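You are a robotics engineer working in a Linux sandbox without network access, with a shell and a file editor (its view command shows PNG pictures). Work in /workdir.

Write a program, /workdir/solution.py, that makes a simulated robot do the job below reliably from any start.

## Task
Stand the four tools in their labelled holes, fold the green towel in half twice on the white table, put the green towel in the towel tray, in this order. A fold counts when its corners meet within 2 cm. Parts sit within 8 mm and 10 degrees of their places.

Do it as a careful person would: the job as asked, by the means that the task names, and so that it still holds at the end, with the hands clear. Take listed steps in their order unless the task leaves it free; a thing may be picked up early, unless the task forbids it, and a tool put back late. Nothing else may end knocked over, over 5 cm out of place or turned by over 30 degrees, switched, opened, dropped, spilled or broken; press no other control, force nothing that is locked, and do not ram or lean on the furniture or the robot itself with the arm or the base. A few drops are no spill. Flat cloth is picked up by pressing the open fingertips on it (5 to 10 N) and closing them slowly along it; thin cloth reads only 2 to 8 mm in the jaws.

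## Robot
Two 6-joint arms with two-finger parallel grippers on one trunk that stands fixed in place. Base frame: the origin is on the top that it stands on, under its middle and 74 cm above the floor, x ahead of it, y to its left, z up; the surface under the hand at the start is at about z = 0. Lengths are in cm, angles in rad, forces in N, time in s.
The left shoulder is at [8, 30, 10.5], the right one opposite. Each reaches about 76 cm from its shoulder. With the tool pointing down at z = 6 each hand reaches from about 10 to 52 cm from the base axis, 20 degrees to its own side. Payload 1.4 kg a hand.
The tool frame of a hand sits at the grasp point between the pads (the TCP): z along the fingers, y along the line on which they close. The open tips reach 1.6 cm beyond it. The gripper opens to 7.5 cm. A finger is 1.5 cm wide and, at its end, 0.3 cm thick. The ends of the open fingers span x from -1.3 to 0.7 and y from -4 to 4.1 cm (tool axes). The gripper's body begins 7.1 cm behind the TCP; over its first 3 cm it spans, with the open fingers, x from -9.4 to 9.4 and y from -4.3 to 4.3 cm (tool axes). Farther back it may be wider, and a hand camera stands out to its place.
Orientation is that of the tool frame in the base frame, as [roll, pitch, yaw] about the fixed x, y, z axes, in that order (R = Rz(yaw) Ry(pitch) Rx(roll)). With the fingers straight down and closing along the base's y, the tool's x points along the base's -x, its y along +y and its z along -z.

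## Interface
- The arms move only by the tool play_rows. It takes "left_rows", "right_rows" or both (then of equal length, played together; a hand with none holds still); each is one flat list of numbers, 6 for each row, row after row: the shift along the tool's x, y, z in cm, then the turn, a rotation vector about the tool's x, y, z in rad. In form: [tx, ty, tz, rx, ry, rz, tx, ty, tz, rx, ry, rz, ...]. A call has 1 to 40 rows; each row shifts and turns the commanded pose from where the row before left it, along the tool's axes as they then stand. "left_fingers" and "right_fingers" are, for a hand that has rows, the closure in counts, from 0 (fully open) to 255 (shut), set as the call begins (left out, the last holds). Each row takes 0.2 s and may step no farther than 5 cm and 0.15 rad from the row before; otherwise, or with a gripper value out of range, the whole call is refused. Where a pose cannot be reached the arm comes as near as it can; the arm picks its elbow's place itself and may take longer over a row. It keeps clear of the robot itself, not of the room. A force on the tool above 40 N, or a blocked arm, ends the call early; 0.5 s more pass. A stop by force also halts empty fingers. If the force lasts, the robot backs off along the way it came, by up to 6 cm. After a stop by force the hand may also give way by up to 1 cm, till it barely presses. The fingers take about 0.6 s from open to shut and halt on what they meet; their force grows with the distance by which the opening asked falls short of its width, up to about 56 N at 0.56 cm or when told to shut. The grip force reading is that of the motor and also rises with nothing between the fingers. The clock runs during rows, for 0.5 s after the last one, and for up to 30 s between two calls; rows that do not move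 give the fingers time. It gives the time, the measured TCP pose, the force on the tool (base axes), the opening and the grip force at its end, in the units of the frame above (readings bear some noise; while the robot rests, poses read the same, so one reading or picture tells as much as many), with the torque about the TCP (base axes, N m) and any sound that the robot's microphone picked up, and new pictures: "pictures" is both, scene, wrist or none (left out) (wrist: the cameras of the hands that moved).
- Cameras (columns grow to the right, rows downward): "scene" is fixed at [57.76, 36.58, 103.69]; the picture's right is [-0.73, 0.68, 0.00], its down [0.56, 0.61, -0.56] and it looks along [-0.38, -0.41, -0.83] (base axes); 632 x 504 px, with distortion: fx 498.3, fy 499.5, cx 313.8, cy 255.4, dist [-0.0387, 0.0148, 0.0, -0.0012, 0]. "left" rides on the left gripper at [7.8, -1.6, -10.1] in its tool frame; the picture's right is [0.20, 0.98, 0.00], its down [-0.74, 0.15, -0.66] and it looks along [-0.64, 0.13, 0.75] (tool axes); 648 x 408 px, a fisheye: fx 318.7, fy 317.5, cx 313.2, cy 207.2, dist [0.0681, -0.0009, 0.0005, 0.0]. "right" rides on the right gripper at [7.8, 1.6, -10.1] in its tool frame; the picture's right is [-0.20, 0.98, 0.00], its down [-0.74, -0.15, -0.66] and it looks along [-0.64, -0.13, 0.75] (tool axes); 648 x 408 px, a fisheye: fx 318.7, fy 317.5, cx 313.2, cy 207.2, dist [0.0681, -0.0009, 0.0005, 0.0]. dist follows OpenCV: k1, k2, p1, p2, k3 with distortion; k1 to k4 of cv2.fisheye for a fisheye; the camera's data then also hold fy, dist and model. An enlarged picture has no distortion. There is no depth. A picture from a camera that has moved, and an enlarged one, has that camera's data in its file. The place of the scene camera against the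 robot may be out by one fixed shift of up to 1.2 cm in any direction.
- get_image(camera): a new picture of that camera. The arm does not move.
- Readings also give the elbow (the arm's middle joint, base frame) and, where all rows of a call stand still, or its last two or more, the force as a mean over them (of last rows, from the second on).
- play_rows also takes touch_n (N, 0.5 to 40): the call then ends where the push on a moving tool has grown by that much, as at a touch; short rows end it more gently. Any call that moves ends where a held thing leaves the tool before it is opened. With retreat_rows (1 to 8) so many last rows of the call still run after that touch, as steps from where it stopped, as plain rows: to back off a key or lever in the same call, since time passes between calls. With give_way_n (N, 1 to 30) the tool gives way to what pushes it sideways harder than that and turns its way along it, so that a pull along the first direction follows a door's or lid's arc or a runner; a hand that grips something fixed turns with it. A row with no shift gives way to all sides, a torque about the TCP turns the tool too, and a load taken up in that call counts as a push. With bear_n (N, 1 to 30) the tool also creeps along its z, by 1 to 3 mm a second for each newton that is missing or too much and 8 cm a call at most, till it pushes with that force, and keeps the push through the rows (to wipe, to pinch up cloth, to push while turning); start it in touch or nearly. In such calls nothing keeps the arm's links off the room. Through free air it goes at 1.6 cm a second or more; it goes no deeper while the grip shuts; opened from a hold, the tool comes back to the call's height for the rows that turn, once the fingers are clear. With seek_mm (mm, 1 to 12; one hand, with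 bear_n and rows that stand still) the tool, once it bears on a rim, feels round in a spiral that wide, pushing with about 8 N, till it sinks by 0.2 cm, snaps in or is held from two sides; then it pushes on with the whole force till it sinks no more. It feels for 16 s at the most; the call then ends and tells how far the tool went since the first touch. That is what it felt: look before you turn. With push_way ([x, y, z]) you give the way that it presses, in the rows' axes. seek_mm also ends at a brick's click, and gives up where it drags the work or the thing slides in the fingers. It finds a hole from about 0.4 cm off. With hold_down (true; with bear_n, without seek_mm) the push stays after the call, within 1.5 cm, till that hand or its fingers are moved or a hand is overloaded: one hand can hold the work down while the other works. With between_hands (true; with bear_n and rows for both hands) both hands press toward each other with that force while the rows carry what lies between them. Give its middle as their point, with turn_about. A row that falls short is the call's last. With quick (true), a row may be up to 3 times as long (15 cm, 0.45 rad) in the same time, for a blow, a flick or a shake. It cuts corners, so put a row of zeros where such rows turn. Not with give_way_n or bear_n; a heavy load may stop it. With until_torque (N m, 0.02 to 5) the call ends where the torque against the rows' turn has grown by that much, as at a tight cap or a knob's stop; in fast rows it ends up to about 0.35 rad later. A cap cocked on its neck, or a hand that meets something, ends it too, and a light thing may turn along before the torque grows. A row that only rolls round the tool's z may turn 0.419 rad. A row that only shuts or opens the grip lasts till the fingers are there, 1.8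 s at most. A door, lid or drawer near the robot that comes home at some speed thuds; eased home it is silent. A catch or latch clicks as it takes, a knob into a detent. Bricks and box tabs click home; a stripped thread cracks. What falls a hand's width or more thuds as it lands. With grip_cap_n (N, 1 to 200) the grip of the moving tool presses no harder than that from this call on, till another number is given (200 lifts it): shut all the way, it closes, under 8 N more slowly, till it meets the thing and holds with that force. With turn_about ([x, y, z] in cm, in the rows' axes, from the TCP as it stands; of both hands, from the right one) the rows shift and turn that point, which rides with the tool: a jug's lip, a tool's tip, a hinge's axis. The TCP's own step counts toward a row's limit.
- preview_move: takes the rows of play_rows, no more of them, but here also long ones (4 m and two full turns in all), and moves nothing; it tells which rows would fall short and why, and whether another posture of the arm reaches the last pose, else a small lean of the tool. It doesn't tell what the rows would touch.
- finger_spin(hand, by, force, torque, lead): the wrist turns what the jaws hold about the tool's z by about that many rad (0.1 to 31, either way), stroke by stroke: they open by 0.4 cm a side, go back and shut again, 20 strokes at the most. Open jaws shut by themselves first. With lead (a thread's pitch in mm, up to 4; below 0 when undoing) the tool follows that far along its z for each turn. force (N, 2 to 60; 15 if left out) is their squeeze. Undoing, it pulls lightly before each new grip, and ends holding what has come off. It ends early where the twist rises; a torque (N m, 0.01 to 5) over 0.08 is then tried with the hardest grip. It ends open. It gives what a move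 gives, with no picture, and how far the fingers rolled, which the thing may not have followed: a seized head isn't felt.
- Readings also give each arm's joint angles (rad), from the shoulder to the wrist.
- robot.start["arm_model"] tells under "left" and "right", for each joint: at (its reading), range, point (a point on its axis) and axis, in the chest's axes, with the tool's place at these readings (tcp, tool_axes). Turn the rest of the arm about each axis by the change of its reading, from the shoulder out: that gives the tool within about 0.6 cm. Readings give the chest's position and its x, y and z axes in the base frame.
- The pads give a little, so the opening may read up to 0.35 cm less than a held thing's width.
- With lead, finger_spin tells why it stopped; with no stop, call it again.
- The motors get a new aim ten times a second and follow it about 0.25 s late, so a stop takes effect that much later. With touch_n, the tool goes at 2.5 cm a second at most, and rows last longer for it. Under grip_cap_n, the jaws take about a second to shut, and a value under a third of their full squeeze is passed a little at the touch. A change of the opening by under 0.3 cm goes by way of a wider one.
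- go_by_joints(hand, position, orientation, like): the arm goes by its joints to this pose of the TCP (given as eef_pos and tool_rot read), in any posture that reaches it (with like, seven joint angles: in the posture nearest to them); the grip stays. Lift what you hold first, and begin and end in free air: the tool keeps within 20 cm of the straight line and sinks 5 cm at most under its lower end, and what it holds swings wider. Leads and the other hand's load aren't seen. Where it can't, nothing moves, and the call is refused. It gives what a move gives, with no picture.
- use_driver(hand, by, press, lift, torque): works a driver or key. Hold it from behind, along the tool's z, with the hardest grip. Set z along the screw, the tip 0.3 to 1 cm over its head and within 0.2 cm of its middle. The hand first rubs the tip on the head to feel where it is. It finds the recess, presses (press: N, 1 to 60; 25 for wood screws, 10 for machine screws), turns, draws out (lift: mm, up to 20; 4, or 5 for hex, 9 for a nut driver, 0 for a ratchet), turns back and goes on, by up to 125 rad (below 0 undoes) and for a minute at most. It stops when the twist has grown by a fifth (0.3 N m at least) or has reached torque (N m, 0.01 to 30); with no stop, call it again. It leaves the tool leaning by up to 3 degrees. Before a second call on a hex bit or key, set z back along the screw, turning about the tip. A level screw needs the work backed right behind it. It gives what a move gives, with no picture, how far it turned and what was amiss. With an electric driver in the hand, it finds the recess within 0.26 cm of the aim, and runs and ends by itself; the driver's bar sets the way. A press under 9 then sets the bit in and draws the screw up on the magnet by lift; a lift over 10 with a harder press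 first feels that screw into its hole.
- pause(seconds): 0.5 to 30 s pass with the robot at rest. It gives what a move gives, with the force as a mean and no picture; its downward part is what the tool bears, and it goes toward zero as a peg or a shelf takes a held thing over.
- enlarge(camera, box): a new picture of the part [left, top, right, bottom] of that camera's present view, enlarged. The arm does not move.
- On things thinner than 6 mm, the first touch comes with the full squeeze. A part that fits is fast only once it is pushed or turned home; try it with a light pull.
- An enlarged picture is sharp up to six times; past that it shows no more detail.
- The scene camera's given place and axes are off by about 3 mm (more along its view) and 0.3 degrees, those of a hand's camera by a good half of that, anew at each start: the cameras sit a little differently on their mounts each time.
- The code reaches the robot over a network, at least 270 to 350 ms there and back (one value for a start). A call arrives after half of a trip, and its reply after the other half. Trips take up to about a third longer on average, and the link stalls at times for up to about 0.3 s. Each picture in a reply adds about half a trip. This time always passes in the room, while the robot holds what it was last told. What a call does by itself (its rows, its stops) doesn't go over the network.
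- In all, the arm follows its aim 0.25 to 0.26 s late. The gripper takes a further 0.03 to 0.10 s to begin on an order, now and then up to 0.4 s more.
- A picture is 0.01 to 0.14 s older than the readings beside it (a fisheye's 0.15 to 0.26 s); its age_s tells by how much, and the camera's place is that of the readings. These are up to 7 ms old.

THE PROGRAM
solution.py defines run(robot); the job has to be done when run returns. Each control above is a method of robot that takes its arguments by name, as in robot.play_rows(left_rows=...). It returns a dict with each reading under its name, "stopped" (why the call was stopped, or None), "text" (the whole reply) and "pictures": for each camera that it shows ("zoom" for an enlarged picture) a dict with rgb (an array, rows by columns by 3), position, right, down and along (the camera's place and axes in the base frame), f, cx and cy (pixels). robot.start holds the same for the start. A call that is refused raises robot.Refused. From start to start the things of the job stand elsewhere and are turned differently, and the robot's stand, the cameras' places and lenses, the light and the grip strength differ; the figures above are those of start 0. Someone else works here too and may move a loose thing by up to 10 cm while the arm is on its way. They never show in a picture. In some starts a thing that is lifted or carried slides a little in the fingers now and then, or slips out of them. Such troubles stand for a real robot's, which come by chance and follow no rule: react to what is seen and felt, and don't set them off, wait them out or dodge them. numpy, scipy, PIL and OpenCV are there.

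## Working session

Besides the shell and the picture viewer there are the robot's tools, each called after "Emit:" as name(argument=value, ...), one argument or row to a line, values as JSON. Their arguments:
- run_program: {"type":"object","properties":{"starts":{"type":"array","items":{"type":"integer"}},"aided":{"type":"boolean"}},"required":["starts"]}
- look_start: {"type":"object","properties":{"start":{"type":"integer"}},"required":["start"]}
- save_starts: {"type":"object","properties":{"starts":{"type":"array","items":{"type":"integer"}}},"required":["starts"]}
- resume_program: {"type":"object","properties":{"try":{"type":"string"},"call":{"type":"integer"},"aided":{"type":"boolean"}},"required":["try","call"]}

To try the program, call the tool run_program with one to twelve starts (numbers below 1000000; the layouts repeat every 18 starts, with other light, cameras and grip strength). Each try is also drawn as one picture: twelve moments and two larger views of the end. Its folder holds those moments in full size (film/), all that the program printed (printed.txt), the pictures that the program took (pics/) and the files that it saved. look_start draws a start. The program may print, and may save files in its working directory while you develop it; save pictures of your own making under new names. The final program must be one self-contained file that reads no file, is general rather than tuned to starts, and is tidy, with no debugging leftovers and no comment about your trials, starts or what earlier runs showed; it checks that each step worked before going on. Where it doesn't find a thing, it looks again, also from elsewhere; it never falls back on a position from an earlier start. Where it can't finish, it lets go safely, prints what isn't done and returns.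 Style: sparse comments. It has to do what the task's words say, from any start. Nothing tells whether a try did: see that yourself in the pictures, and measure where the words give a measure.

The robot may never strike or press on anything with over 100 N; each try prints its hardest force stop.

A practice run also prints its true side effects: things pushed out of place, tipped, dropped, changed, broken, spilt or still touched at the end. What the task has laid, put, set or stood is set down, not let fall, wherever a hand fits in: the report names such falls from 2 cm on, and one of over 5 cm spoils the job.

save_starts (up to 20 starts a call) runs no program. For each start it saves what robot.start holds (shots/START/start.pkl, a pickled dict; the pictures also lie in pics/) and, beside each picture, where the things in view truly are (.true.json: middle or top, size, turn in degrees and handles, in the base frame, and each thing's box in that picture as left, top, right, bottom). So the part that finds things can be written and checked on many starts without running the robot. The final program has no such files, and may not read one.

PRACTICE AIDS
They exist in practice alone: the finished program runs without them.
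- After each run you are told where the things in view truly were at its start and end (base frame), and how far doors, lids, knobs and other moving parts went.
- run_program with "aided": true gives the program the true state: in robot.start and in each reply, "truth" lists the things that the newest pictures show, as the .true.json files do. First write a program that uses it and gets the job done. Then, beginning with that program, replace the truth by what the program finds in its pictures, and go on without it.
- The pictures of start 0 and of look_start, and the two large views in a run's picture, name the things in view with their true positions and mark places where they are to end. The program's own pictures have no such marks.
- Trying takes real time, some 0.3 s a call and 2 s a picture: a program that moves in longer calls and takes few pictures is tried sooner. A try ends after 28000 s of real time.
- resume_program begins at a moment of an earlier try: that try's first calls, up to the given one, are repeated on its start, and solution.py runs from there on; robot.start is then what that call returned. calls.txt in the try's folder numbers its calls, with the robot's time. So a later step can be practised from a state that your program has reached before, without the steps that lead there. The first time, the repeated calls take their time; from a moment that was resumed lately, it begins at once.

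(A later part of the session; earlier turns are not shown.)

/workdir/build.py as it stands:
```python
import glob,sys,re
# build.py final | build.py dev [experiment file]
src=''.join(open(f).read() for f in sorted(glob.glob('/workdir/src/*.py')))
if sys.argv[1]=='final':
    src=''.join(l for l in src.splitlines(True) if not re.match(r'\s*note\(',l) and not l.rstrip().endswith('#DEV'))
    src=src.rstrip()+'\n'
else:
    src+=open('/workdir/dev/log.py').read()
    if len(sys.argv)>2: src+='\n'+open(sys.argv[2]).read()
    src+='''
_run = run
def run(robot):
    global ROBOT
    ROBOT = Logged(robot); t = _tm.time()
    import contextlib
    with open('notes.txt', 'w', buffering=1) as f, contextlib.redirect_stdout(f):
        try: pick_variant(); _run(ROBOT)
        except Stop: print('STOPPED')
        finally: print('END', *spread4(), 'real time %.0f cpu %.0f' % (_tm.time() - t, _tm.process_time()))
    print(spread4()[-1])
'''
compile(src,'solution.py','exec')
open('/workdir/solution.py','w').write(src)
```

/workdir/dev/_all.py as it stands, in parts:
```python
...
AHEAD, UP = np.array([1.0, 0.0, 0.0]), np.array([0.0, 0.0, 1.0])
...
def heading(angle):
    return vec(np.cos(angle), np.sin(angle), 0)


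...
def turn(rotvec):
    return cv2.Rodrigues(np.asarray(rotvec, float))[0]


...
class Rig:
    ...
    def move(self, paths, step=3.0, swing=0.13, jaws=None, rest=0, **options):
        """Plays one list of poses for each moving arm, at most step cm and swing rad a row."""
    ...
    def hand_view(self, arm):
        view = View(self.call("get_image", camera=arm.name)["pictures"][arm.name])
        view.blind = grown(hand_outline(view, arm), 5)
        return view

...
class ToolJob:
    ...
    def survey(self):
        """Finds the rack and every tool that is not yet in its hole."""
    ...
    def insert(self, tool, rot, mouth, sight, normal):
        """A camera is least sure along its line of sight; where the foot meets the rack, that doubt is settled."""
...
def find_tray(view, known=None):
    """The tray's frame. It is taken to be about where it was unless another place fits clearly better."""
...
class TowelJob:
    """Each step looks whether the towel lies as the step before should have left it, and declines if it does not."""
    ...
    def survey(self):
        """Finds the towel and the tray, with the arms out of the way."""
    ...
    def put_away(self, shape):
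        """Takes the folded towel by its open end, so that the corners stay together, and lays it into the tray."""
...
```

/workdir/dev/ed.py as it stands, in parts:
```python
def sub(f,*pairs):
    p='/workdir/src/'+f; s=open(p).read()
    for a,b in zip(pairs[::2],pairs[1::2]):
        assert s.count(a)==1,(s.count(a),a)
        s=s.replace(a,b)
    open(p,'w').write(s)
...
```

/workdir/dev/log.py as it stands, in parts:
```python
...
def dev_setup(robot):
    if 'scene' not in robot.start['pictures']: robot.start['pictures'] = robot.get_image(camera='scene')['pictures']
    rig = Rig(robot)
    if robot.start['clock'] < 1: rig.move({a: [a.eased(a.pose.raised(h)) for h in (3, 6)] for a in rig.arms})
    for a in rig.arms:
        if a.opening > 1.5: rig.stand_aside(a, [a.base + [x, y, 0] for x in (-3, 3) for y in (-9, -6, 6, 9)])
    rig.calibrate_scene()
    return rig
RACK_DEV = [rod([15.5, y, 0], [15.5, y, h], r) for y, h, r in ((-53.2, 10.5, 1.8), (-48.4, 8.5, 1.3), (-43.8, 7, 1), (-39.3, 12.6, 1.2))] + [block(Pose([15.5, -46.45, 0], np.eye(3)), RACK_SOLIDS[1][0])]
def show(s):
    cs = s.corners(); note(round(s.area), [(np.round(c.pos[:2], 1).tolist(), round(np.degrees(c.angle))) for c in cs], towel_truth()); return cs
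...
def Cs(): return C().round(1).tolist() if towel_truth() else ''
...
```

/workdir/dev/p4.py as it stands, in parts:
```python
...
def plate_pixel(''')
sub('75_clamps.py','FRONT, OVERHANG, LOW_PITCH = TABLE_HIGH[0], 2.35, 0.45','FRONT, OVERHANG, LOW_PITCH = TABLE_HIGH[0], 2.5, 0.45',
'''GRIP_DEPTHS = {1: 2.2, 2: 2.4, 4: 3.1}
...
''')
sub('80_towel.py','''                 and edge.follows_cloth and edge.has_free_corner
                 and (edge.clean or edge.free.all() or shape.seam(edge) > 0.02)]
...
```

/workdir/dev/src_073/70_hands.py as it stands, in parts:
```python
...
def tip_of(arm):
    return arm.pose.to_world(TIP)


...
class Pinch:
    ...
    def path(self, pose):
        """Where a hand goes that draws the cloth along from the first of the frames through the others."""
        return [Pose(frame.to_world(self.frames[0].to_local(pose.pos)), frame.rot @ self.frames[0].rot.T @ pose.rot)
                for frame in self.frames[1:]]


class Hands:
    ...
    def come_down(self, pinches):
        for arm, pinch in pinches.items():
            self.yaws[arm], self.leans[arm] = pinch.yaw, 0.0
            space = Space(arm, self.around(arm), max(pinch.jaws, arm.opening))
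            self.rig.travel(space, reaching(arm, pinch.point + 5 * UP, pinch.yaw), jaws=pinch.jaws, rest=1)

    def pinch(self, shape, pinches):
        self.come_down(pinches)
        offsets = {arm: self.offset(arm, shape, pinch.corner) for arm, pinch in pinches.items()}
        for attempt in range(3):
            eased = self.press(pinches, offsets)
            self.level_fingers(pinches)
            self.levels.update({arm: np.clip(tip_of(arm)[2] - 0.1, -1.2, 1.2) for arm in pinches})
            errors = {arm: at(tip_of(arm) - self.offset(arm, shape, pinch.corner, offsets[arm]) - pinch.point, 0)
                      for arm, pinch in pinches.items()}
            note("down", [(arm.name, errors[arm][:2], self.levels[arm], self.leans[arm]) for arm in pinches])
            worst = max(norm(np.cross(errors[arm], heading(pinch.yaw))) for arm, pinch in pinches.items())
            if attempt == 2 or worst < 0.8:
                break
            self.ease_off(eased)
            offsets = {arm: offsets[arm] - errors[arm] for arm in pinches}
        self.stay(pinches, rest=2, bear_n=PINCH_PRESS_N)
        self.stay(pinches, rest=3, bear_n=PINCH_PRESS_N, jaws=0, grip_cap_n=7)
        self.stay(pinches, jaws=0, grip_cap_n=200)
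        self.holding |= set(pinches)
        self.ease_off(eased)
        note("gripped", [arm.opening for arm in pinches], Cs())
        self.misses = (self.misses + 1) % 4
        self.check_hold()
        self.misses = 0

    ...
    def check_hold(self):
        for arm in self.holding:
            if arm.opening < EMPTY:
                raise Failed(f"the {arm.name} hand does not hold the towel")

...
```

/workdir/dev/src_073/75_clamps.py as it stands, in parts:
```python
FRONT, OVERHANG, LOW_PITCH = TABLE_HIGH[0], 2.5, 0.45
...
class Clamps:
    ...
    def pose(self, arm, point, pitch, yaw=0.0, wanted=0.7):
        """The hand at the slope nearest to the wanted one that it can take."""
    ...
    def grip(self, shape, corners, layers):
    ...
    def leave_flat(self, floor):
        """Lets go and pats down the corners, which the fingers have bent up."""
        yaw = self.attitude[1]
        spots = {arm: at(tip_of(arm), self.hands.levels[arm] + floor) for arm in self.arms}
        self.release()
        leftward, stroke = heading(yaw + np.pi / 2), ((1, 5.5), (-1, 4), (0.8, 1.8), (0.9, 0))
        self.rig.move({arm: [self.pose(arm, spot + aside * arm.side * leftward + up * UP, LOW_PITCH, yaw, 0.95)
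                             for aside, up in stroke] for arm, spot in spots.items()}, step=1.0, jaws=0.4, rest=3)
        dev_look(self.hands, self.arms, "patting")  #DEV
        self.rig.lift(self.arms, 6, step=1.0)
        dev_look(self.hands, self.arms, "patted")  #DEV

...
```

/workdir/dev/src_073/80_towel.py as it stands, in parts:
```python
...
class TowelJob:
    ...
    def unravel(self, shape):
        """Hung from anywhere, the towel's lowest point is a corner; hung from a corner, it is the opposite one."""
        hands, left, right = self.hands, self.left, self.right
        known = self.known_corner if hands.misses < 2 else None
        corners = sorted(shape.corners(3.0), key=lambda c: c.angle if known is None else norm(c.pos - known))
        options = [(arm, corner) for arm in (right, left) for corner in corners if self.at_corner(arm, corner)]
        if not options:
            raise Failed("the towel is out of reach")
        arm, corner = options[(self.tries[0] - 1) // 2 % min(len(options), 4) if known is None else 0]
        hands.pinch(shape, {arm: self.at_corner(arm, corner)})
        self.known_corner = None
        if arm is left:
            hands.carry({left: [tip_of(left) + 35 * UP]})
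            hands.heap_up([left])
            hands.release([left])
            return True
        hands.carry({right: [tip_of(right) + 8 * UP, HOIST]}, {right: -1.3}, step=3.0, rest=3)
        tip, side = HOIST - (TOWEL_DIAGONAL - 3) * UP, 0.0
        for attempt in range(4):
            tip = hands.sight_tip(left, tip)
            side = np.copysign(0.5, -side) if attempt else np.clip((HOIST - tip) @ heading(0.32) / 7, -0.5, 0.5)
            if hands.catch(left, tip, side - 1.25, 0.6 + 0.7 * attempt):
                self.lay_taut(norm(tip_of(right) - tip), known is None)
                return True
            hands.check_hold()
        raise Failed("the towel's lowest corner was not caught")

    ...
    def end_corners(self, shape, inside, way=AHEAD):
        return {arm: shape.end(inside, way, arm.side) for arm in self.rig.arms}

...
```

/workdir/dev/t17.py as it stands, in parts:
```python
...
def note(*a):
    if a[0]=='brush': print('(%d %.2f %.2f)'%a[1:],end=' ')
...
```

View /workdir/v/m.png

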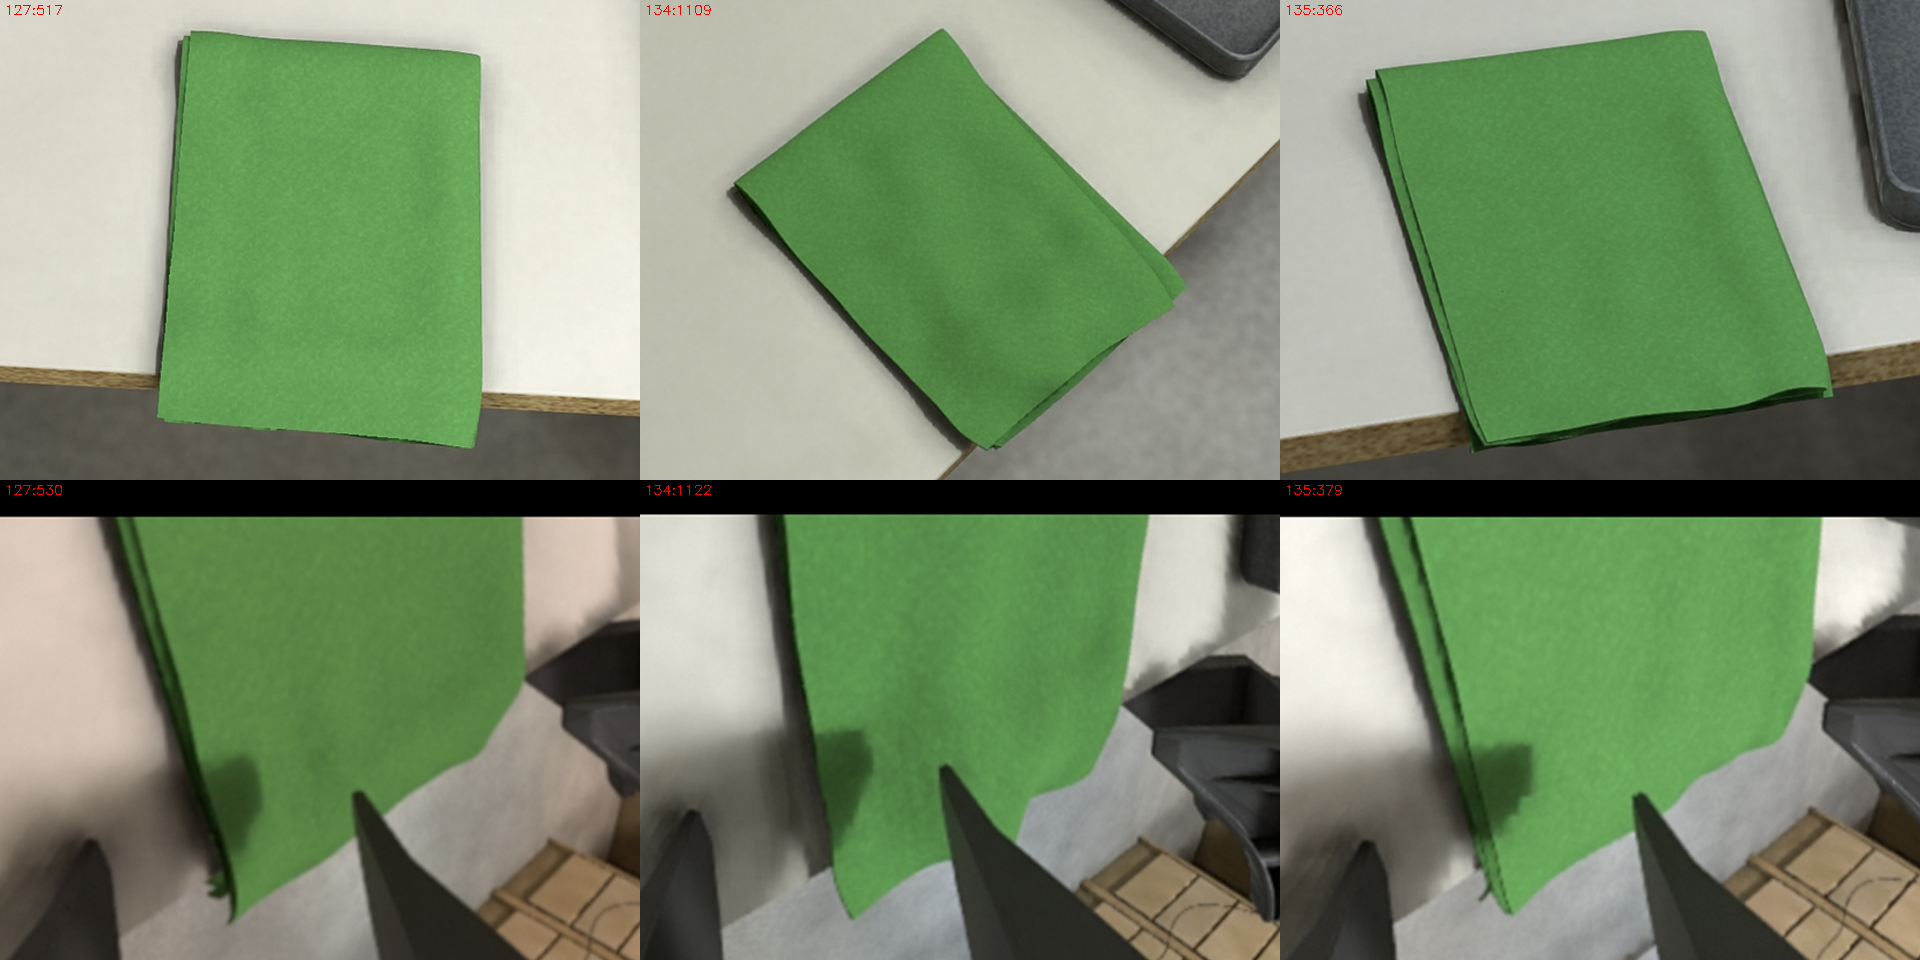

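```bash
cd /workdir && grep -n enlarge runs/073_start135/calls.txt | tail -4; python3 dev/pm.py 4 480 crop 73_129 251 264 559 597 614 630 644 656 669 677 789 793; cat dev/e27.py; cat src/55_tray.py | head -20
```

```text
289:289 664.3 s enlarge
301:301 696.5 s enlarge
321:321 730.0 s enlarge
356:356 817.0 s enlarge
VERBOSE = 2
def run(robot):
    rig = dev_setup(robot); J = TowelJob(rig); J.hands.fixtures = RACK_DEV; J.tray = find_tray(rig.scene)
    shape = J.survey(); show(shape)
    try: J.take_end(shape, 2, Oblong(shape).ahead, -6, {J.right: (14, 0, 0)})
    except Failed as e: print(e)
    rig.zoom(box_corners(at(tip_of(rig.left), 1), [5, 5, 3]))
# Tray frame: on the table under its middle, x along its length.
TRAY_HALF, TRAY_HEIGHT, TRAY_FLOOR = vec(13.0, 10.7), 2.5, 0.4
QUADRANTS = np.array([[1, 1, 0], [-1, 1, 0], [-1, -1, 0], [1, -1, 0]])


def tray_walls(tray):
    corners = tray.to_world(QUADRANTS * at(TRAY_HALF - 0.8, 0) + TRAY_HEIGHT / 2 * UP)
    return [rod(a, b, TRAY_HEIGHT / 2) for a, b in zip(corners, np.roll(corners, 1, 0))]


def tray_contrast(view, shade, middles, yaw, gap):
    """How much darker it is inside the tray's outline than outside, for each place of its middle."""
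    corners = (QUADRANTS * at(TRAY_HALF, 0)) @ turn(UP * yaw).T
    sides = []
    for a, b in zip(corners, np.roll(corners, 1, 0)):
        edge, outward = middles[:, None] + np.linspace(a, b, 14)[2:-2], unit(a + b)
        edge[..., 2] = TRAY_HEIGHT * ((view.pos - edge) @ outward < 0)
        steps = sample(shade, view.project(edge + gap * outward)) - sample(shade, view.project(edge - gap * outward))
        sides.append(np.nan_to_num(np.tanh(steps / 0.8) * view.shows(view.project(edge), 8)).mean(1))
    return np.mean(sides, 0)
```

View /workdir/v/m.png

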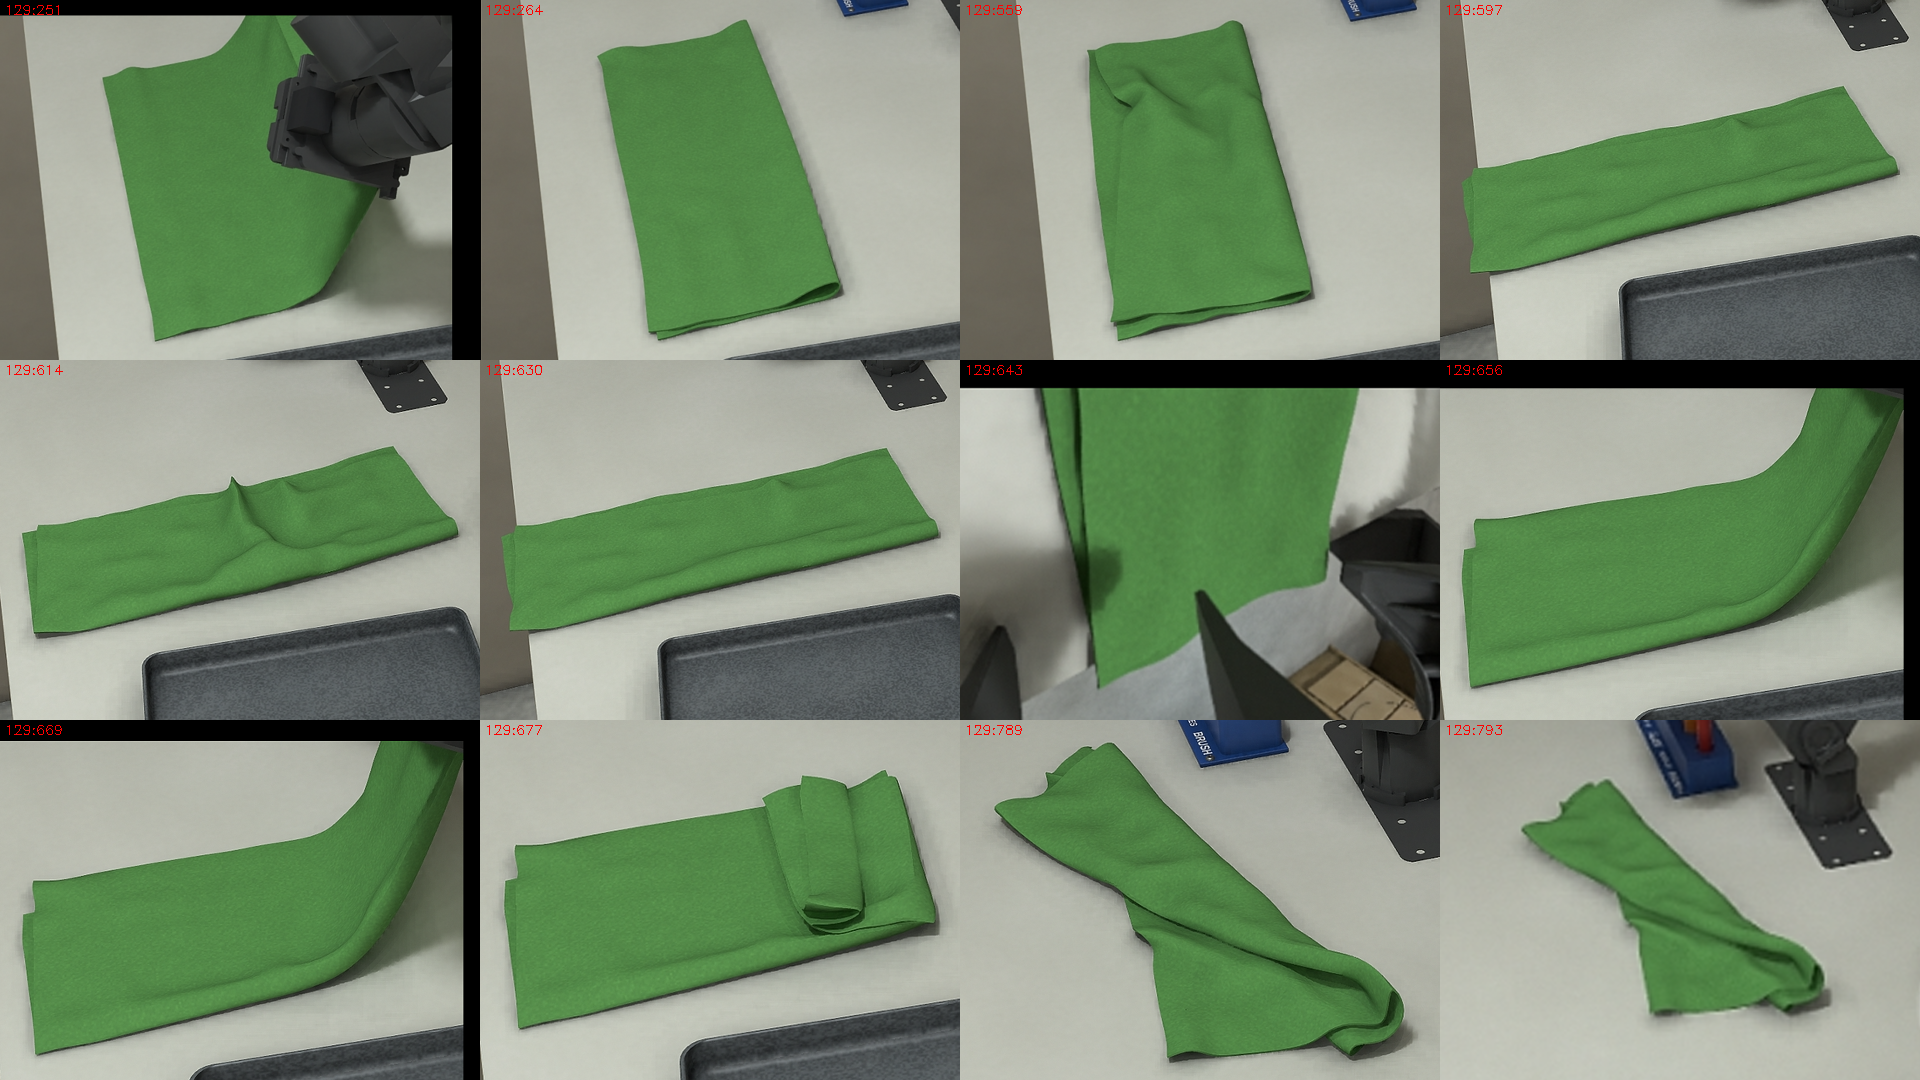

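```bash
cd /workdir && cat > dev/e29.py <<'E'
VERBOSE = 1
def run(robot):
    rig = dev_setup(robot); J = TowelJob(rig); J.hands.fixtures = RACK_DEV; J.tray = find_tray(rig.scene)
    shape = J.survey(); show(shape)
    J.stage = 4; J.tries[4] = 1
    try: J.put_away(shape)
    except Failed as e: print(e)
    shape = J.survey(); show(shape)
E
python3 build.py dev dev/e29.py
```

```text
(no output)
```

Emit:
resume_program(
  try="073_start135",
  call=320,
  aided=true,
)

```text
start 135: the program ran to its end; ended at 890 s after 85 calls; force stops 0; side effects: none; picture: runs/076_start135/film.png
truly, at the start (base frame, cm): plate cleaner bottle middle [34.2, -31.4, 5.8], turned 68.0 degrees; bed glue tube middle [41.4, -32.8, 4.6], turned 80.0 degrees; nozzle needle tube middle [33.7, -38.6, 3.7], turned 81.0 degrees; nozzle brush middle [38.2, -50.8, 1.0], turned -93.0 degrees; green towel middle [26.6, -9.2, 1.6], its own corners [[21.3, -13.7, 0.1], [30.3, -19.5, 1.0], [28.5, 3.7, 0.1], [23.9, 1.1, 0.1]], 24% lying open; white table top [15.5, -14.0, 0.0], turned -90.0 degrees; tray top [33.7, 18.7, 0.4], turned 80.0 degrees; towel tray middle [33.7, 18.7, 1.3], turned 80.0 degrees; red motor plug middle [35.3, 43.8, 0.6], turned -180.0 degrees; blue motor plug middle [40.0, 48.8, 0.6], turned -180.0 degrees; green motor plug middle [25.9, 44.8, 0.6], turned -180.0 degrees; yellow motor plug middle [30.6, 49.8, 0.6], turned -180.0 degrees
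truly, at the end (base frame, cm): plate cleaner bottle middle [15.4, -53.4, 6.2], turned -3.0 degrees; bed glue tube middle [15.4, -48.3, 5.0], turned 19.0 degrees; nozzle needle tube middle [15.5, -43.8, 4.1], turned 41.0 degrees; nozzle brush middle [15.2, -39.5, 6.9], turned -21.0 degrees; green towel middle [33.9, 18.2, 0.8], its own corners [[42.3, 10.7, 2.4], [41.6, 11.2, 0.5], [41.9, 10.7, 2.6], [42.1, 10.8, 2.5]], 26% lying open; white table top [15.5, -14.0, 0.0], turned -90.0 degrees; tray top [33.7, 18.7, 0.4], turned 80.0 degrees; green motor plug middle [25.9, 44.8, 0.6], turned -180.0 degrees; towel tray middle [33.7, 18.7, 1.3], turned 80.0 degrees; red motor plug middle [35.3, 43.8, 0.6], turned -180.0 degrees; yellow motor plug middle [30.6, 49.8, 0.6], turned -180.0 degrees; blue motor plug middle [40.0, 48.8, 0.6], turned -180.0 degrees; wiring chart middle [-3.4, 66.0, 13.3], turned 90.0 degrees
max 0.9 2.2
```

```bash
cd /workdir; cat runs/076_start135/notes.txt | cut -c1-260; ls runs/076_start135/pics/*.png | tail -22
```

```text
VARIANT {}
[2 730s] scene shift [-0.04  0.5   0.09] [True, True]
[4 730s] 310 [([32.6, -13.0], 102), ([52.7, -13.4], 89), ([52.7, 1.1], 98), ([32.6, 1.6], 92)] ([[52.2, -13.4, -0.7], [51.2, -12.7, -1.4], [52.5, -12.9, 0.3], [52.5, -13.0, 0.2]], 0.26, 1.6)
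[4 730s] pack? [20.62 15.    0.  ] 1.002 rel [[0.1, -0.4, -0.3], [-0.9, 0.3, -1.0], [0.4, 0.1, 0.7], [0.4, 0.0, 0.6]] max 1.3 2.1
[4 730s] end [52.93  1.63  0.  ] [ 52.92 -13.42   0.  ] [52.93 -5.89 -0.  ] [[52.2, -13.4, -0.7], [51.2, -12.7, -1.4], [52.5, -12.9, 0.3], [52.5, -13.0, 0.2]]
[14 755s] lag [([-1.52, -0.06,  0.  ])]
[15 756s] lag [([ 0.17, -0.01,  0.  ])]
[15 756s] shoved [(([38.32, -5.96,  0.36]), ([4.7, 2.5, 7.4]), 0.442)] [[47.0, -13.5, 0.7], [46.8, -13.1, 0.1], [47.1, -13.0, 1.0], [47.1, -13.1, 0.9]]
[21 764s] end [47.11  1.65  0.  ] [ 47.11 -13.4    0.  ] [47.11 -5.88  0.  ] [[47.0, -13.5, 0.7], [46.8, -13.1, 0.1], [47.1, -13.0, 1.0], [47.1, -13.1, 0.9]]
[31 785s] lag [([2.25, 0.02, 0.  ])]
[32 786s] lag [([0.12, 0.23, 0.  ])]
[32 786s] shoved [(([43.25, -6.23, -0.32]), ([-4.5, -1.5,  4. ]), -0.221)] [[52.3, -13.3, -0.9], [51.2, -12.6, -1.5], [52.7, -12.8, 0.1], [52.8, -12.9, -0.1]]
[38 794s] end [52.93  1.44  0.  ] [ 52.93 -13.41   0.  ] [52.93 -5.98  0.  ] [[52.2, -13.5, -0.7], [51.2, -12.8, -1.4], [52.6, -13.0, 0.3], [52.6, -13.1, 0.1]]
[42 806s] match [-0.3 -0.5] 0.949
[45 812s] felt left 0.088 0.1 [51.42  2.74 -0.21]
[51 822s] match [-0.8  0. ] 0.935
[54 829s] felt right -0.293 0.1 [ 51.84 -15.21  -0.59]
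[60 834s] around [[51.4, -2.2, -0.2], [51.8, -10.3, -0.8]] [[52.2, -13.5, -0.7], [51.2, -12.8, -1.4], [52.6, -13.0, 0.3], [52.6, -13.1, 0.1]]
[62 842s] gripped [0.36, 0.4] [([-0.9 , -4.1 ,  0.09]), ([-0.97,  3.45, -0.29])] 8.105
[64 842s] clamped [[52.0, -2.7, 0.0], [52.0, -10.0, -0.1]] [[53.1, -11.8, 1.7], [51.1, -10.6, 0.4], [53.2, -11.5, 1.8], [53.3, -11.5, 1.6]]
[66 848s] tray [33.5 18.4  0. ] -0.17 [33.7, 18.7, 0.4]
[66 848s] hanging [] [[44.5, -11.9, 24.0], [43.6, -10.7, 21.8], [44.4, -11.7, 24.1], [44.6, -11.6, 24.0]]
[70 863s] in [[41.9, 21.2, 3.1], [41.3, 13.2, 2.6]] [[41.0, 11.5, 5.3], [39.9, 13.0, 3.4], [41.0, 11.7, 5.4], [41.2, 11.7, 5.3]]
[75 869s] opened [[42.2, 25.2, 8.5], [41.5, 8.8, 7.4]] [[42.3, 10.8, 2.5], [41.6, 11.2, 0.5], [41.9, 10.8, 2.7], [42.1, 10.9, 2.6]]
[78 874s] patting [[42.3, 22.3, 1.2], [41.5, 12.5, 1.3]] [[42.3, 10.7, 2.5], [41.6, 11.2, 0.5], [41.9, 10.7, 2.7], [42.1, 10.8, 2.6]]
[81 877s] patted [[42.1, 22.3, 6.4], [41.4, 12.3, 6.1]] [[42.3, 10.7, 2.4], [41.6, 11.2, 0.5], [41.9, 10.7, 2.6], [42.1, 10.8, 2.5]]
[85 888s] 298 [([22.5, 13.1], 96), ([42.0, 12.1], 127), ([43.5, 24.7], 104), ([24.8, 27.5], 92)] ([[42.3, 10.7, 2.4], [41.6, 11.2, 0.5], [41.9, 10.7, 2.6], [42.1, 10.8, 2.5]], 0.26, 2.6)
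END rel [[0.3, -0.1, 0.4], [-0.4, 0.4, -1.5], [-0.1, -0.1, 0.6], [0.1, -0.0, 0.5]] max 0.9 2.2 real time 246 cpu 12
runs/076_start135/pics/374_zoom.png
runs/076_start135/pics/390_scene.png
runs/076_start135/pics/391_zoom.png
runs/076_start135/pics/407_scene.png
runs/076_start135/pics/408_zoom.png
runs/076_start135/pics/412_left.png
runs/076_start135/pics/421_right.png
runs/076_start135/pics/429_left.png
runs/076_start135/pics/430_right.png
runs/076_start135/pics/434_left.png
runs/076_start135/pics/435_right.png
runs/076_start135/pics/437_scene.png
runs/076_start135/pics/440_left.png
runs/076_start135/pics/441_right.png
runs/076_start135/pics/445_left.png
runs/076_start135/pics/446_right.png
runs/076_start135/pics/448_left.png
runs/076_start135/pics/449_right.png
runs/076_start135/pics/451_left.png
runs/076_start135/pics/452_right.png
runs/076_start135/pics/455_scene.png
runs/076_start135/pics/456_zoom.png
```

```bash
cd /workdir && python3 dev/pm.py 3 640 crop 76_135 430 435 441 446 449 456
```

```text
(no output)
```

View /workdir/v/m.png

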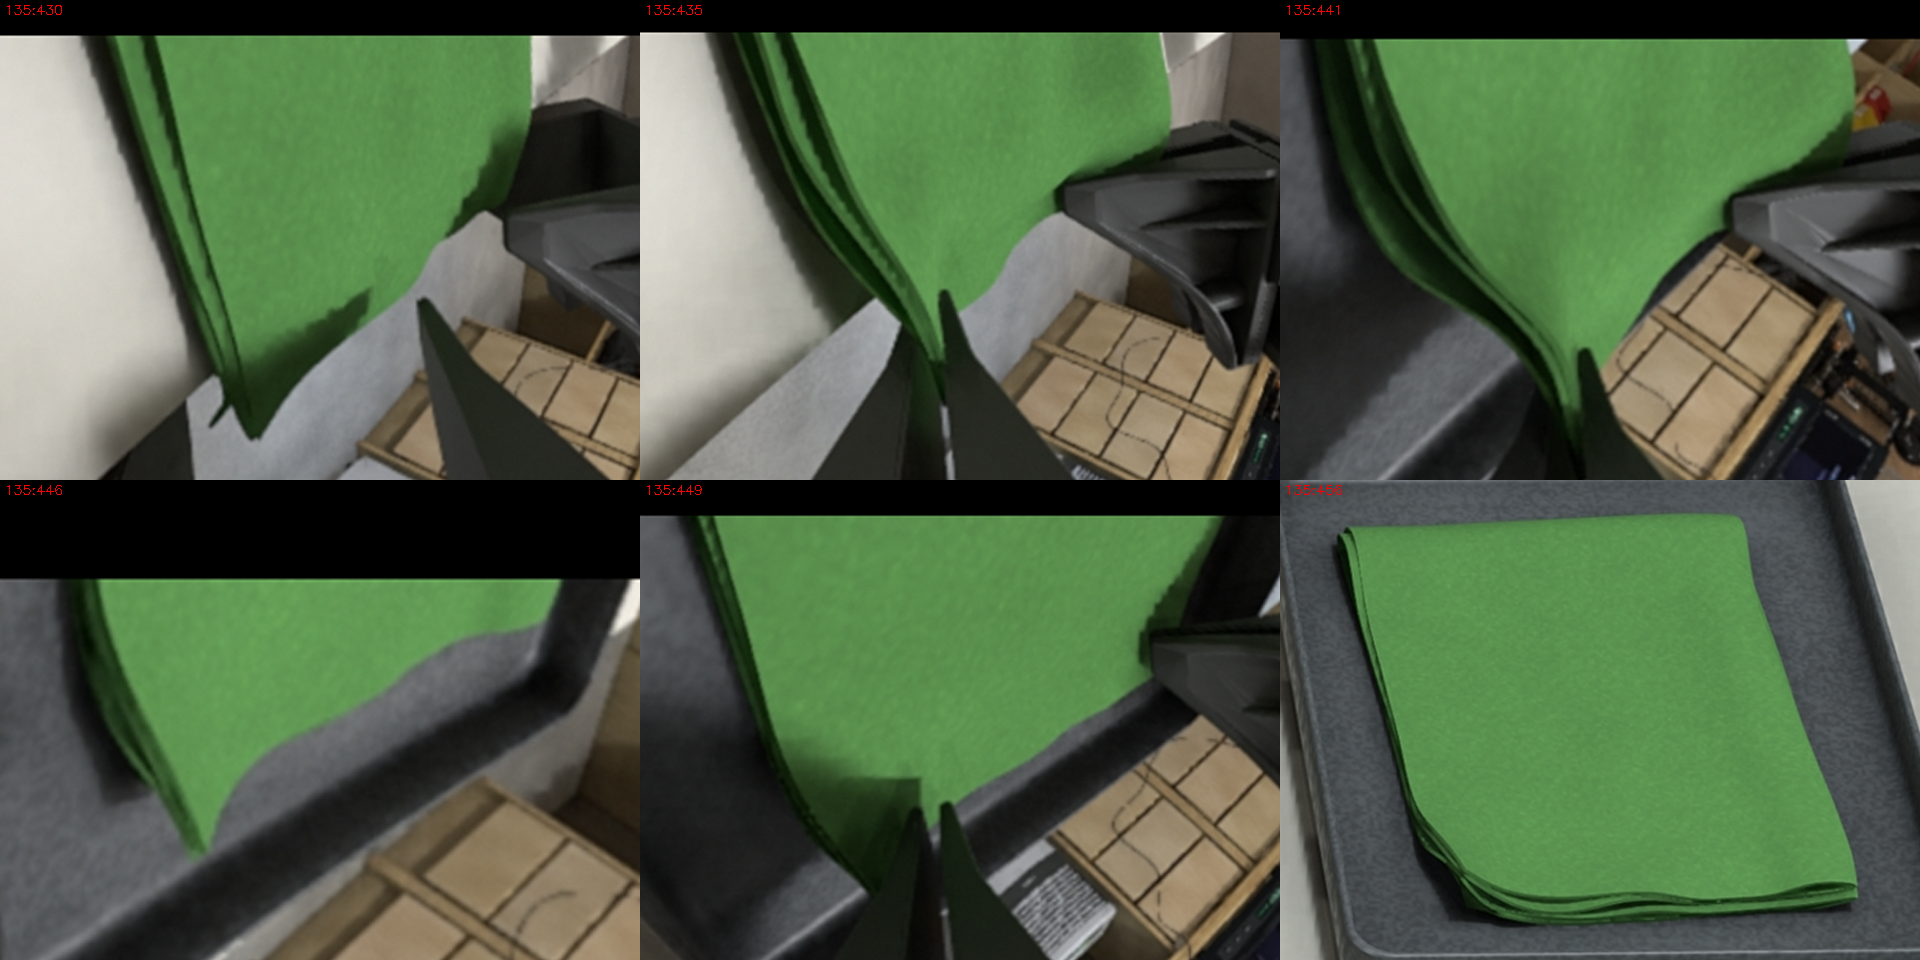

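```bash
cd /workdir && python3 - <<'E'
import sys; sys.path.insert(0,'dev')
from ed import *
sub('75_clamps.py','''        leftward, stroke = heading(yaw + np.pi / 2), ((1, 5.5), (-1, 4), (0.8, 1.8), (0.9, 0))
        self.rig.move({arm: [self.pose(arm, spot + aside * arm.side * leftward + up * UP, LOW_PITCH, yaw, 0.95)
                             for aside, up in stroke] for arm, spot in spots.items()}, step=1.0, jaws=0.4, rest=3)
        dev_look(self.hands, self.arms, "patting")  #DEV
''','''        crease = [(0, 1, 5.5), (0, -1, 4), (0, 0.8, 1.8), (0, 0.9, 0)]
        corner = [(0, 0.9, 2.6), (0.6, self.depth - 0.9, 2.4), (0.7, self.depth - 0.7, 0)]
        for pat in (crease, corner) if floor else (crease,):
            self.rig.move({arm: [self.pose(arm, spot + turn(yaw * UP) @ [x, arm.side * y, z], LOW_PITCH, yaw, 0.95)
                                 for x, y, z in pat] for arm, spot in spots.items()}, step=1.0, jaws=0.4, rest=3)
            dev_look(self.hands, self.arms, "patting")  #DEV
''')
sub('70_hands.py','''    def pinch(self, shape, pinches):
        self.come_down(pinches)
''','''    def pinch(self, shape, pinches):
        self.misses = (self.misses + 1) % 4
        self.come_down(pinches)
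''','''        self.misses = (self.misses + 1) % 4
        self.check_hold()
''','''        self.check_hold()
''')
sub('80_towel.py','''        known = self.known_corner if hands.misses < 2 else None
''','''        known = self.known_corner = self.known_corner if hands.misses < 2 else None
''')
E
cat > dev/e29.py <<'E'
VERBOSE = 1
def run(robot):
    rig = dev_setup(robot); J = TowelJob(rig); J.hands.fixtures = RACK_DEV; J.tray = find_tray(rig.scene)
    shape = J.survey(); show(shape)
    J.stage = 4; J.tries[4] = 1
    J.take_end = lambda shape, layers, way, y, pads: J.clamps.grip(shape, J.end_corners(shape, shape.middle, way), layers)
    try: J.put_away(shape)
    except Failed as e: print(e)
    shape = J.survey(); show(shape)
def dev_look(H, arms, what):
    if what.startswith('patt'): H.rig.hand_view(H.rig.right)
    note(what, [tip_of(a).round(1).tolist() for a in arms], Cs())
E
python3 build.py dev dev/e29.py; cat dev/seq.py
```

```text
# seq.py run start [from to]: list zoom pictures with outline figures
exec(open('/workdir/dev/off.py').read())
run,s=map(int,sys.argv[1:3]); a,b=(map(int,sys.argv[3:5]) if len(sys.argv)>3 else (0,1e9))
zs=sorted(int(os.path.basename(g).split('_')[0]) for g in glob.glob('runs/%03d_start%d/pics/*_zoom.png'%(run,s)))
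out=[]
for n in zs:
    if not a<=n<=b: continue
    sh=find_towel(zv(run,s,n))
    if sh is None or sh.area<150: continue
    o=Oblong(sh); out.append(n); print('%d:%d %.1fx%.1f %.2f'%(n,sh.area,*o.size[:2],o.fill),end=' | ')
print(); print(*out)
```

Emit:
resume_program(
  try="073_start135",
  call=320,
  aided=true,
)

```text
start 135: the program ran to its end; ended at 827 s after 43 calls; force stops 0; side effects: none; picture: runs/077_start135/film.png
truly, at the start (base frame, cm): plate cleaner bottle middle [34.2, -31.4, 5.8], turned 68.0 degrees; bed glue tube middle [41.4, -32.8, 4.6], turned 80.0 degrees; nozzle needle tube middle [33.7, -38.6, 3.7], turned 81.0 degrees; nozzle brush middle [38.2, -50.8, 1.0], turned -93.0 degrees; green towel middle [26.6, -9.2, 1.6], its own corners [[21.3, -13.7, 0.1], [30.3, -19.5, 1.0], [28.5, 3.7, 0.1], [23.9, 1.1, 0.1]], 24% lying open; white table top [15.5, -14.0, 0.0], turned -90.0 degrees; tray top [33.7, 18.7, 0.4], turned 80.0 degrees; towel tray middle [33.7, 18.7, 1.3], turned 80.0 degrees; red motor plug middle [35.3, 43.8, 0.6], turned -180.0 degrees; blue motor plug middle [40.0, 48.8, 0.6], turned -180.0 degrees; green motor plug middle [25.9, 44.8, 0.6], turned -180.0 degrees; yellow motor plug middle [30.6, 49.8, 0.6], turned -180.0 degrees
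truly, at the end (base frame, cm): plate cleaner bottle middle [15.4, -53.4, 6.2], turned -3.0 degrees; bed glue tube middle [15.4, -48.3, 5.0], turned 19.0 degrees; nozzle needle tube middle [15.5, -43.8, 4.1], turned 41.0 degrees; nozzle brush middle [15.2, -39.5, 6.9], turned -21.0 degrees; green towel middle [33.9, 18.5, 0.8], its own corners [[42.2, 10.3, 1.3], [41.1, 11.8, 0.5], [41.7, 10.3, 1.7], [42.0, 10.4, 1.6]], 26% lying open; white table top [15.5, -14.0, 0.0], turned -90.0 degrees; tray top [33.7, 18.7, 0.4], turned 80.0 degrees; green motor plug middle [25.9, 44.8, 0.6], turned -180.0 degrees; towel tray middle [33.7, 18.7, 1.3], turned 80.0 degrees; red motor plug middle [35.3, 43.8, 0.6], turned -180.0 degrees; yellow motor plug middle [30.6, 49.8, 0.6], turned -180.0 degrees; blue motor plug middle [40.0, 48.8, 0.6], turned -180.0 degrees; wiring chart middle [-3.4, 66.0, 13.3], turned 90.0 degrees
max 1.9 2.0
```

```bash
cd /workdir; cat runs/077_start135/notes.txt | cut -c1-260 | tail -12; cat src/10_camera.py | head -30; sed -n 1,96p src/60_cloth.py
```

```text
[24 772s] around [[51.3, -2.1, -0.3], [51.8, -10.2, -0.9]] [[52.2, -13.4, -0.7], [51.2, -12.7, -1.4], [52.5, -12.9, 0.3], [52.5, -13.0, 0.2]]
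[26 779s] gripped [0.4, 0.4] [([-0.92, -4.25,  0.1 ]), ([-0.85,  3.6 , -0.28])] 8.002
[26 779s] clamped [[52.0, -2.6, 0.1], [52.1, -9.8, -0.0]] [[53.1, -11.6, 1.8], [51.1, -10.5, 0.6], [53.2, -11.4, 1.9], [53.2, -11.4, 1.8]]
[28 784s] tray [33.5 18.3  0. ] -0.17 [33.7, 18.7, 0.4]
[28 784s] hanging [] [[44.4, -11.7, 23.7], [43.6, -10.6, 21.6], [44.4, -11.6, 23.8], [44.6, -11.5, 23.8]]
[30 799s] in [[41.8, 21.1, 2.8], [41.2, 13.3, 2.5]] [[40.7, 11.7, 5.2], [39.6, 13.1, 3.4], [40.8, 11.9, 5.4], [40.9, 11.9, 5.3]]
[33 804s] opened [[42.2, 25.2, 8.5], [41.5, 8.8, 7.4]] [[41.9, 10.8, 2.4], [41.2, 11.4, 0.5], [41.6, 10.8, 2.6], [41.8, 10.9, 2.5]]
[35 808s] patting [[42.2, 22.0, 1.2], [41.2, 12.6, 1.2]] [[41.9, 10.7, 2.4], [41.2, 11.4, 0.5], [41.6, 10.8, 2.6], [41.8, 10.8, 2.5]]
[37 811s] patting [[43.0, 23.2, 1.1], [41.6, 11.0, 0.7]] [[42.3, 10.5, 0.5], [41.2, 12.1, 0.5], [42.0, 10.5, 0.7], [42.2, 10.6, 0.6]]
[39 814s] patted [[42.8, 23.2, 5.7], [41.4, 10.6, 5.2]] [[42.2, 10.3, 1.3], [41.1, 11.8, 0.5], [41.7, 10.3, 1.7], [42.0, 10.4, 1.6]]
[43 824s] 301 [([22.5, 13.6], 96), ([41.2, 10.8], 111), ([43.8, 24.6], 101), ([24.8, 28.1], 94)] ([[42.2, 10.3, 1.3], [41.1, 11.8, 0.5], [41.7, 10.3, 1.7], [42.0, 10.4, 1.6]], 0.26, 1.8)
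END rel [[0.5, -0.4, 0.0], [-0.6, 1.1, -0.8], [-0.0, -0.4, 0.4], [0.2, -0.3, 0.3]] max 1.9 2.0 real time 170 cpu 7
class View:
    """A picture together with the camera that took it."""

    def __init__(self, picture):
        self.rgb = picture["rgb"]
        self.pos = np.array(picture["position"], float)
        axes = np.column_stack([picture[k] for k in ("right", "down", "along")])
        self.rot = turn(rotvec(axes))
        self.focal = vec(picture["f"], picture.get("fy", picture["f"]))
        self.centre = vec(picture["cx"], picture["cy"])
        self.dist = np.array(picture.get("dist", np.zeros(5)), float)
        self.fisheye = picture.get("model") == "fisheye"
        self.size = vec(self.rgb.shape[1], self.rgb.shape[0])
        self.hsv = None
        self.blind = np.zeros(self.rgb.shape[:2], bool)

    def bend(self, xy):
        r2 = (xy ** 2).sum(-1, keepdims=True)
        k1, k2, p1, p2, k3 = self.dist
        x, y = xy[..., :1], xy[..., 1:]
        skew = np.concatenate([2 * p1 * x * y + p2 * (r2 + 2 * x * x), p1 * (r2 + 2 * y * y) + 2 * p2 * x * y], -1)
        return xy * (1 + r2 * (k1 + r2 * (k2 + r2 * k3))) + skew

    def fisheye_gain(self, angle):
        return 1 + sum(k * angle ** (2 * i + 2) for i, k in enumerate(self.dist))

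    def project(self, points):
        c = (np.asarray(points, float) - self.pos) @ self.rot
        if self.fisheye:
            r = np.maximum(np.linalg.norm(c[..., :2], axis=-1, keepdims=True), 1e-9)
TOWEL_SHORT, TOWEL_LONG = 28.0, 38.5
TOWEL_DIAGONAL, TOWEL_AREA = np.hypot(TOWEL_SHORT, TOWEL_LONG), TOWEL_SHORT * TOWEL_LONG
TABLE = Map(TABLE_LOW, TABLE_HIGH + [7, 0], 0.2)


def green_in(view):
    return (grown(colour_mask(view, "green"), 3) & colour_mask(view, "green", 0.8)).astype(np.float32)


class Corner:
    """A bend of the outline. One that a hand holds has the angle 0."""

    def __init__(self, pos, inward, angle):
        self.pos, self.inward, self.angle = pos, inward, angle

    def inset(self, distance):
        return self.pos + distance * self.inward


class Edge:
    """The straight line between two corners of the outline, from the left one to the right one."""

    def __init__(self, shape, ends):
        self.right, self.left = sorted(ends, key=lambda corner: corner.pos[1])
        self.middle, self.length = (self.left.pos + self.right.pos) / 2, norm(self.right.pos - self.left.pos)
        self.along = unit(self.right.pos - self.left.pos)
        across = np.cross(UP, self.along)
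        self.inward = across * np.sign(across @ (self.left.inward + self.right.inward))
        depths = shape.depth(np.linspace(self.left.pos, self.right.pos, 40))
        self.free, self.follows_cloth = depths < 1.6, depths.min() > -2.5
        self.square = [corner for corner, side in ((self.left, 1), (self.right, -1)) if abs(corner.angle - 1.6) < 0.35
                       and corner.inward @ unit(side * self.along + self.inward) > np.cos(0.25)]
        self.free_ends = {end for end, free in ((self.left, self.free[:6]), (self.right, self.free[-6:])) if free.all()}
        self.clean = len(self.square) == 2 and abs(depths - 1).max() < 1.9 and abs(self.length - TOWEL_LONG) < 1.6


class Shape:
    """The towel's outline on the table."""

    def __init__(self, view, mask):
        self.view, self.mask = view, mask
        inside, outside = (np.maximum(ndimage.distance_transform_edt(part) - 0.5, 0) for part in (mask, ~mask))
        self.depths = ndimage.gaussian_filter((inside - outside) * TABLE.cell, 0.8)
        self.area = mask.sum() * TABLE.cell ** 2
        self.middle = at(TABLE.xy[mask].mean(0), 0)
        rim = ndimage.gaussian_filter1d(TABLE.low + outline(mask)[:, ::-1] * TABLE.cell, 1.0, axis=0, mode="wrap")
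        run = np.r_[0, np.cumsum(np.linalg.norm(np.diff(rim, axis=0), axis=1))]
        steps = np.arange(0, run[-1], 0.2)
        self.rim = np.c_[np.interp(steps, run, rim[:, 0]), np.interp(steps, run, rim[:, 1]), 0 * steps]

    def corners(self, widest=2.4):
        """The outline's outward bends, each with the angle between its sides."""
        before, after = (unit(np.roll(self.rim, steps, 0) - self.rim) for steps in (18, -18))
        angles = np.arccos(np.clip((before * after).sum(1), -1, 1))
        sharpest = np.flatnonzero((angles == ndimage.minimum_filter1d(angles, 25, mode="wrap")) & (angles < widest))
        found = [Corner(self.rim[i], unit(before[i] + after[i]), angles[i]) for i in sharpest]
        return [corner for corner in found if self.depth(corner.inset(0.7)) > 0]

    def depth(self, points):
        """How far inside the outline the points are."""
        cells = TABLE.cells(points)
        depths = ndimage.map_coordinates(self.depths, cells.reshape(-1, 2).T, order=1, mode="nearest")
        return depths.reshape(cells.shape[:-1])

    def edges(self):
        return [Edge(self, ends) for ends in combinations(self.corners(), 2)]

    def side(self, start, way, steps):
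        """A point and the outward direction of the straight side that is met on the way out from beside start."""
        leftward = np.cross(UP, way)
        tracks = (start + steps[:, None] * leftward)[:, None] + np.arange(0, 45, 0.05)[:, None] * way
        slope, distance = siegelslopes(0.05 * np.argmin(self.depth(tracks) > 0, 1), steps)
        return start + distance * way, unit(way - slope * leftward)

    def end(self, inside, way, hand):
        """The frame at the left (1) or right (-1) corner of the end toward way: x along the end, y into the cloth."""
        point, way = self.side(inside, way, np.linspace(-5, 5, 15))
        beside, across = self.side(point - 1.5 * way, hand * np.cross(UP, way), hand * np.linspace(0, 6, 15))
        point, way = self.side(beside - 2 * way, way, -hand * np.linspace(1.5, 12, 15))
        corner = np.linalg.lstsq([way, across], [point @ way, beside @ across], rcond=None)[0]
        return Pose(corner, np.c_[-hand * np.cross(UP, way), -way, UP])

    def seam(self, edge):
        """How plainly a dark line follows the edge where it crosses the cloth."""
        band = np.linspace(edge.left.pos, edge.right.pos, 300)[:, None] + np.linspace(-2, 2, 61)[:, None] * edge.inward
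        shade = np.log(sample(self.view.rgb[..., 1].astype(np.float32), self.view.project(band)) + 8)
        groove = ndimage.gaussian_filter(shade, (4, 4)) - ndimage.gaussian_filter(shade, (4, 1))
        inside = self.depth(band) > 1.0
        return float((groove * inside).max(1)[inside[:, 30]].mean()) if inside[:, 30].any() else 0.0

    def is_hem(self, edge):
        """Whether the edge is one of the cloth's own. A plain seam makes up for a corner that has curled."""
        if edge.free_ends & set(edge.square):
            return edge.clean or edge.free.all() or self.seam(edge) > 0.02
        return bool(edge.free_ends) and self.seam(edge) > 0.07
```

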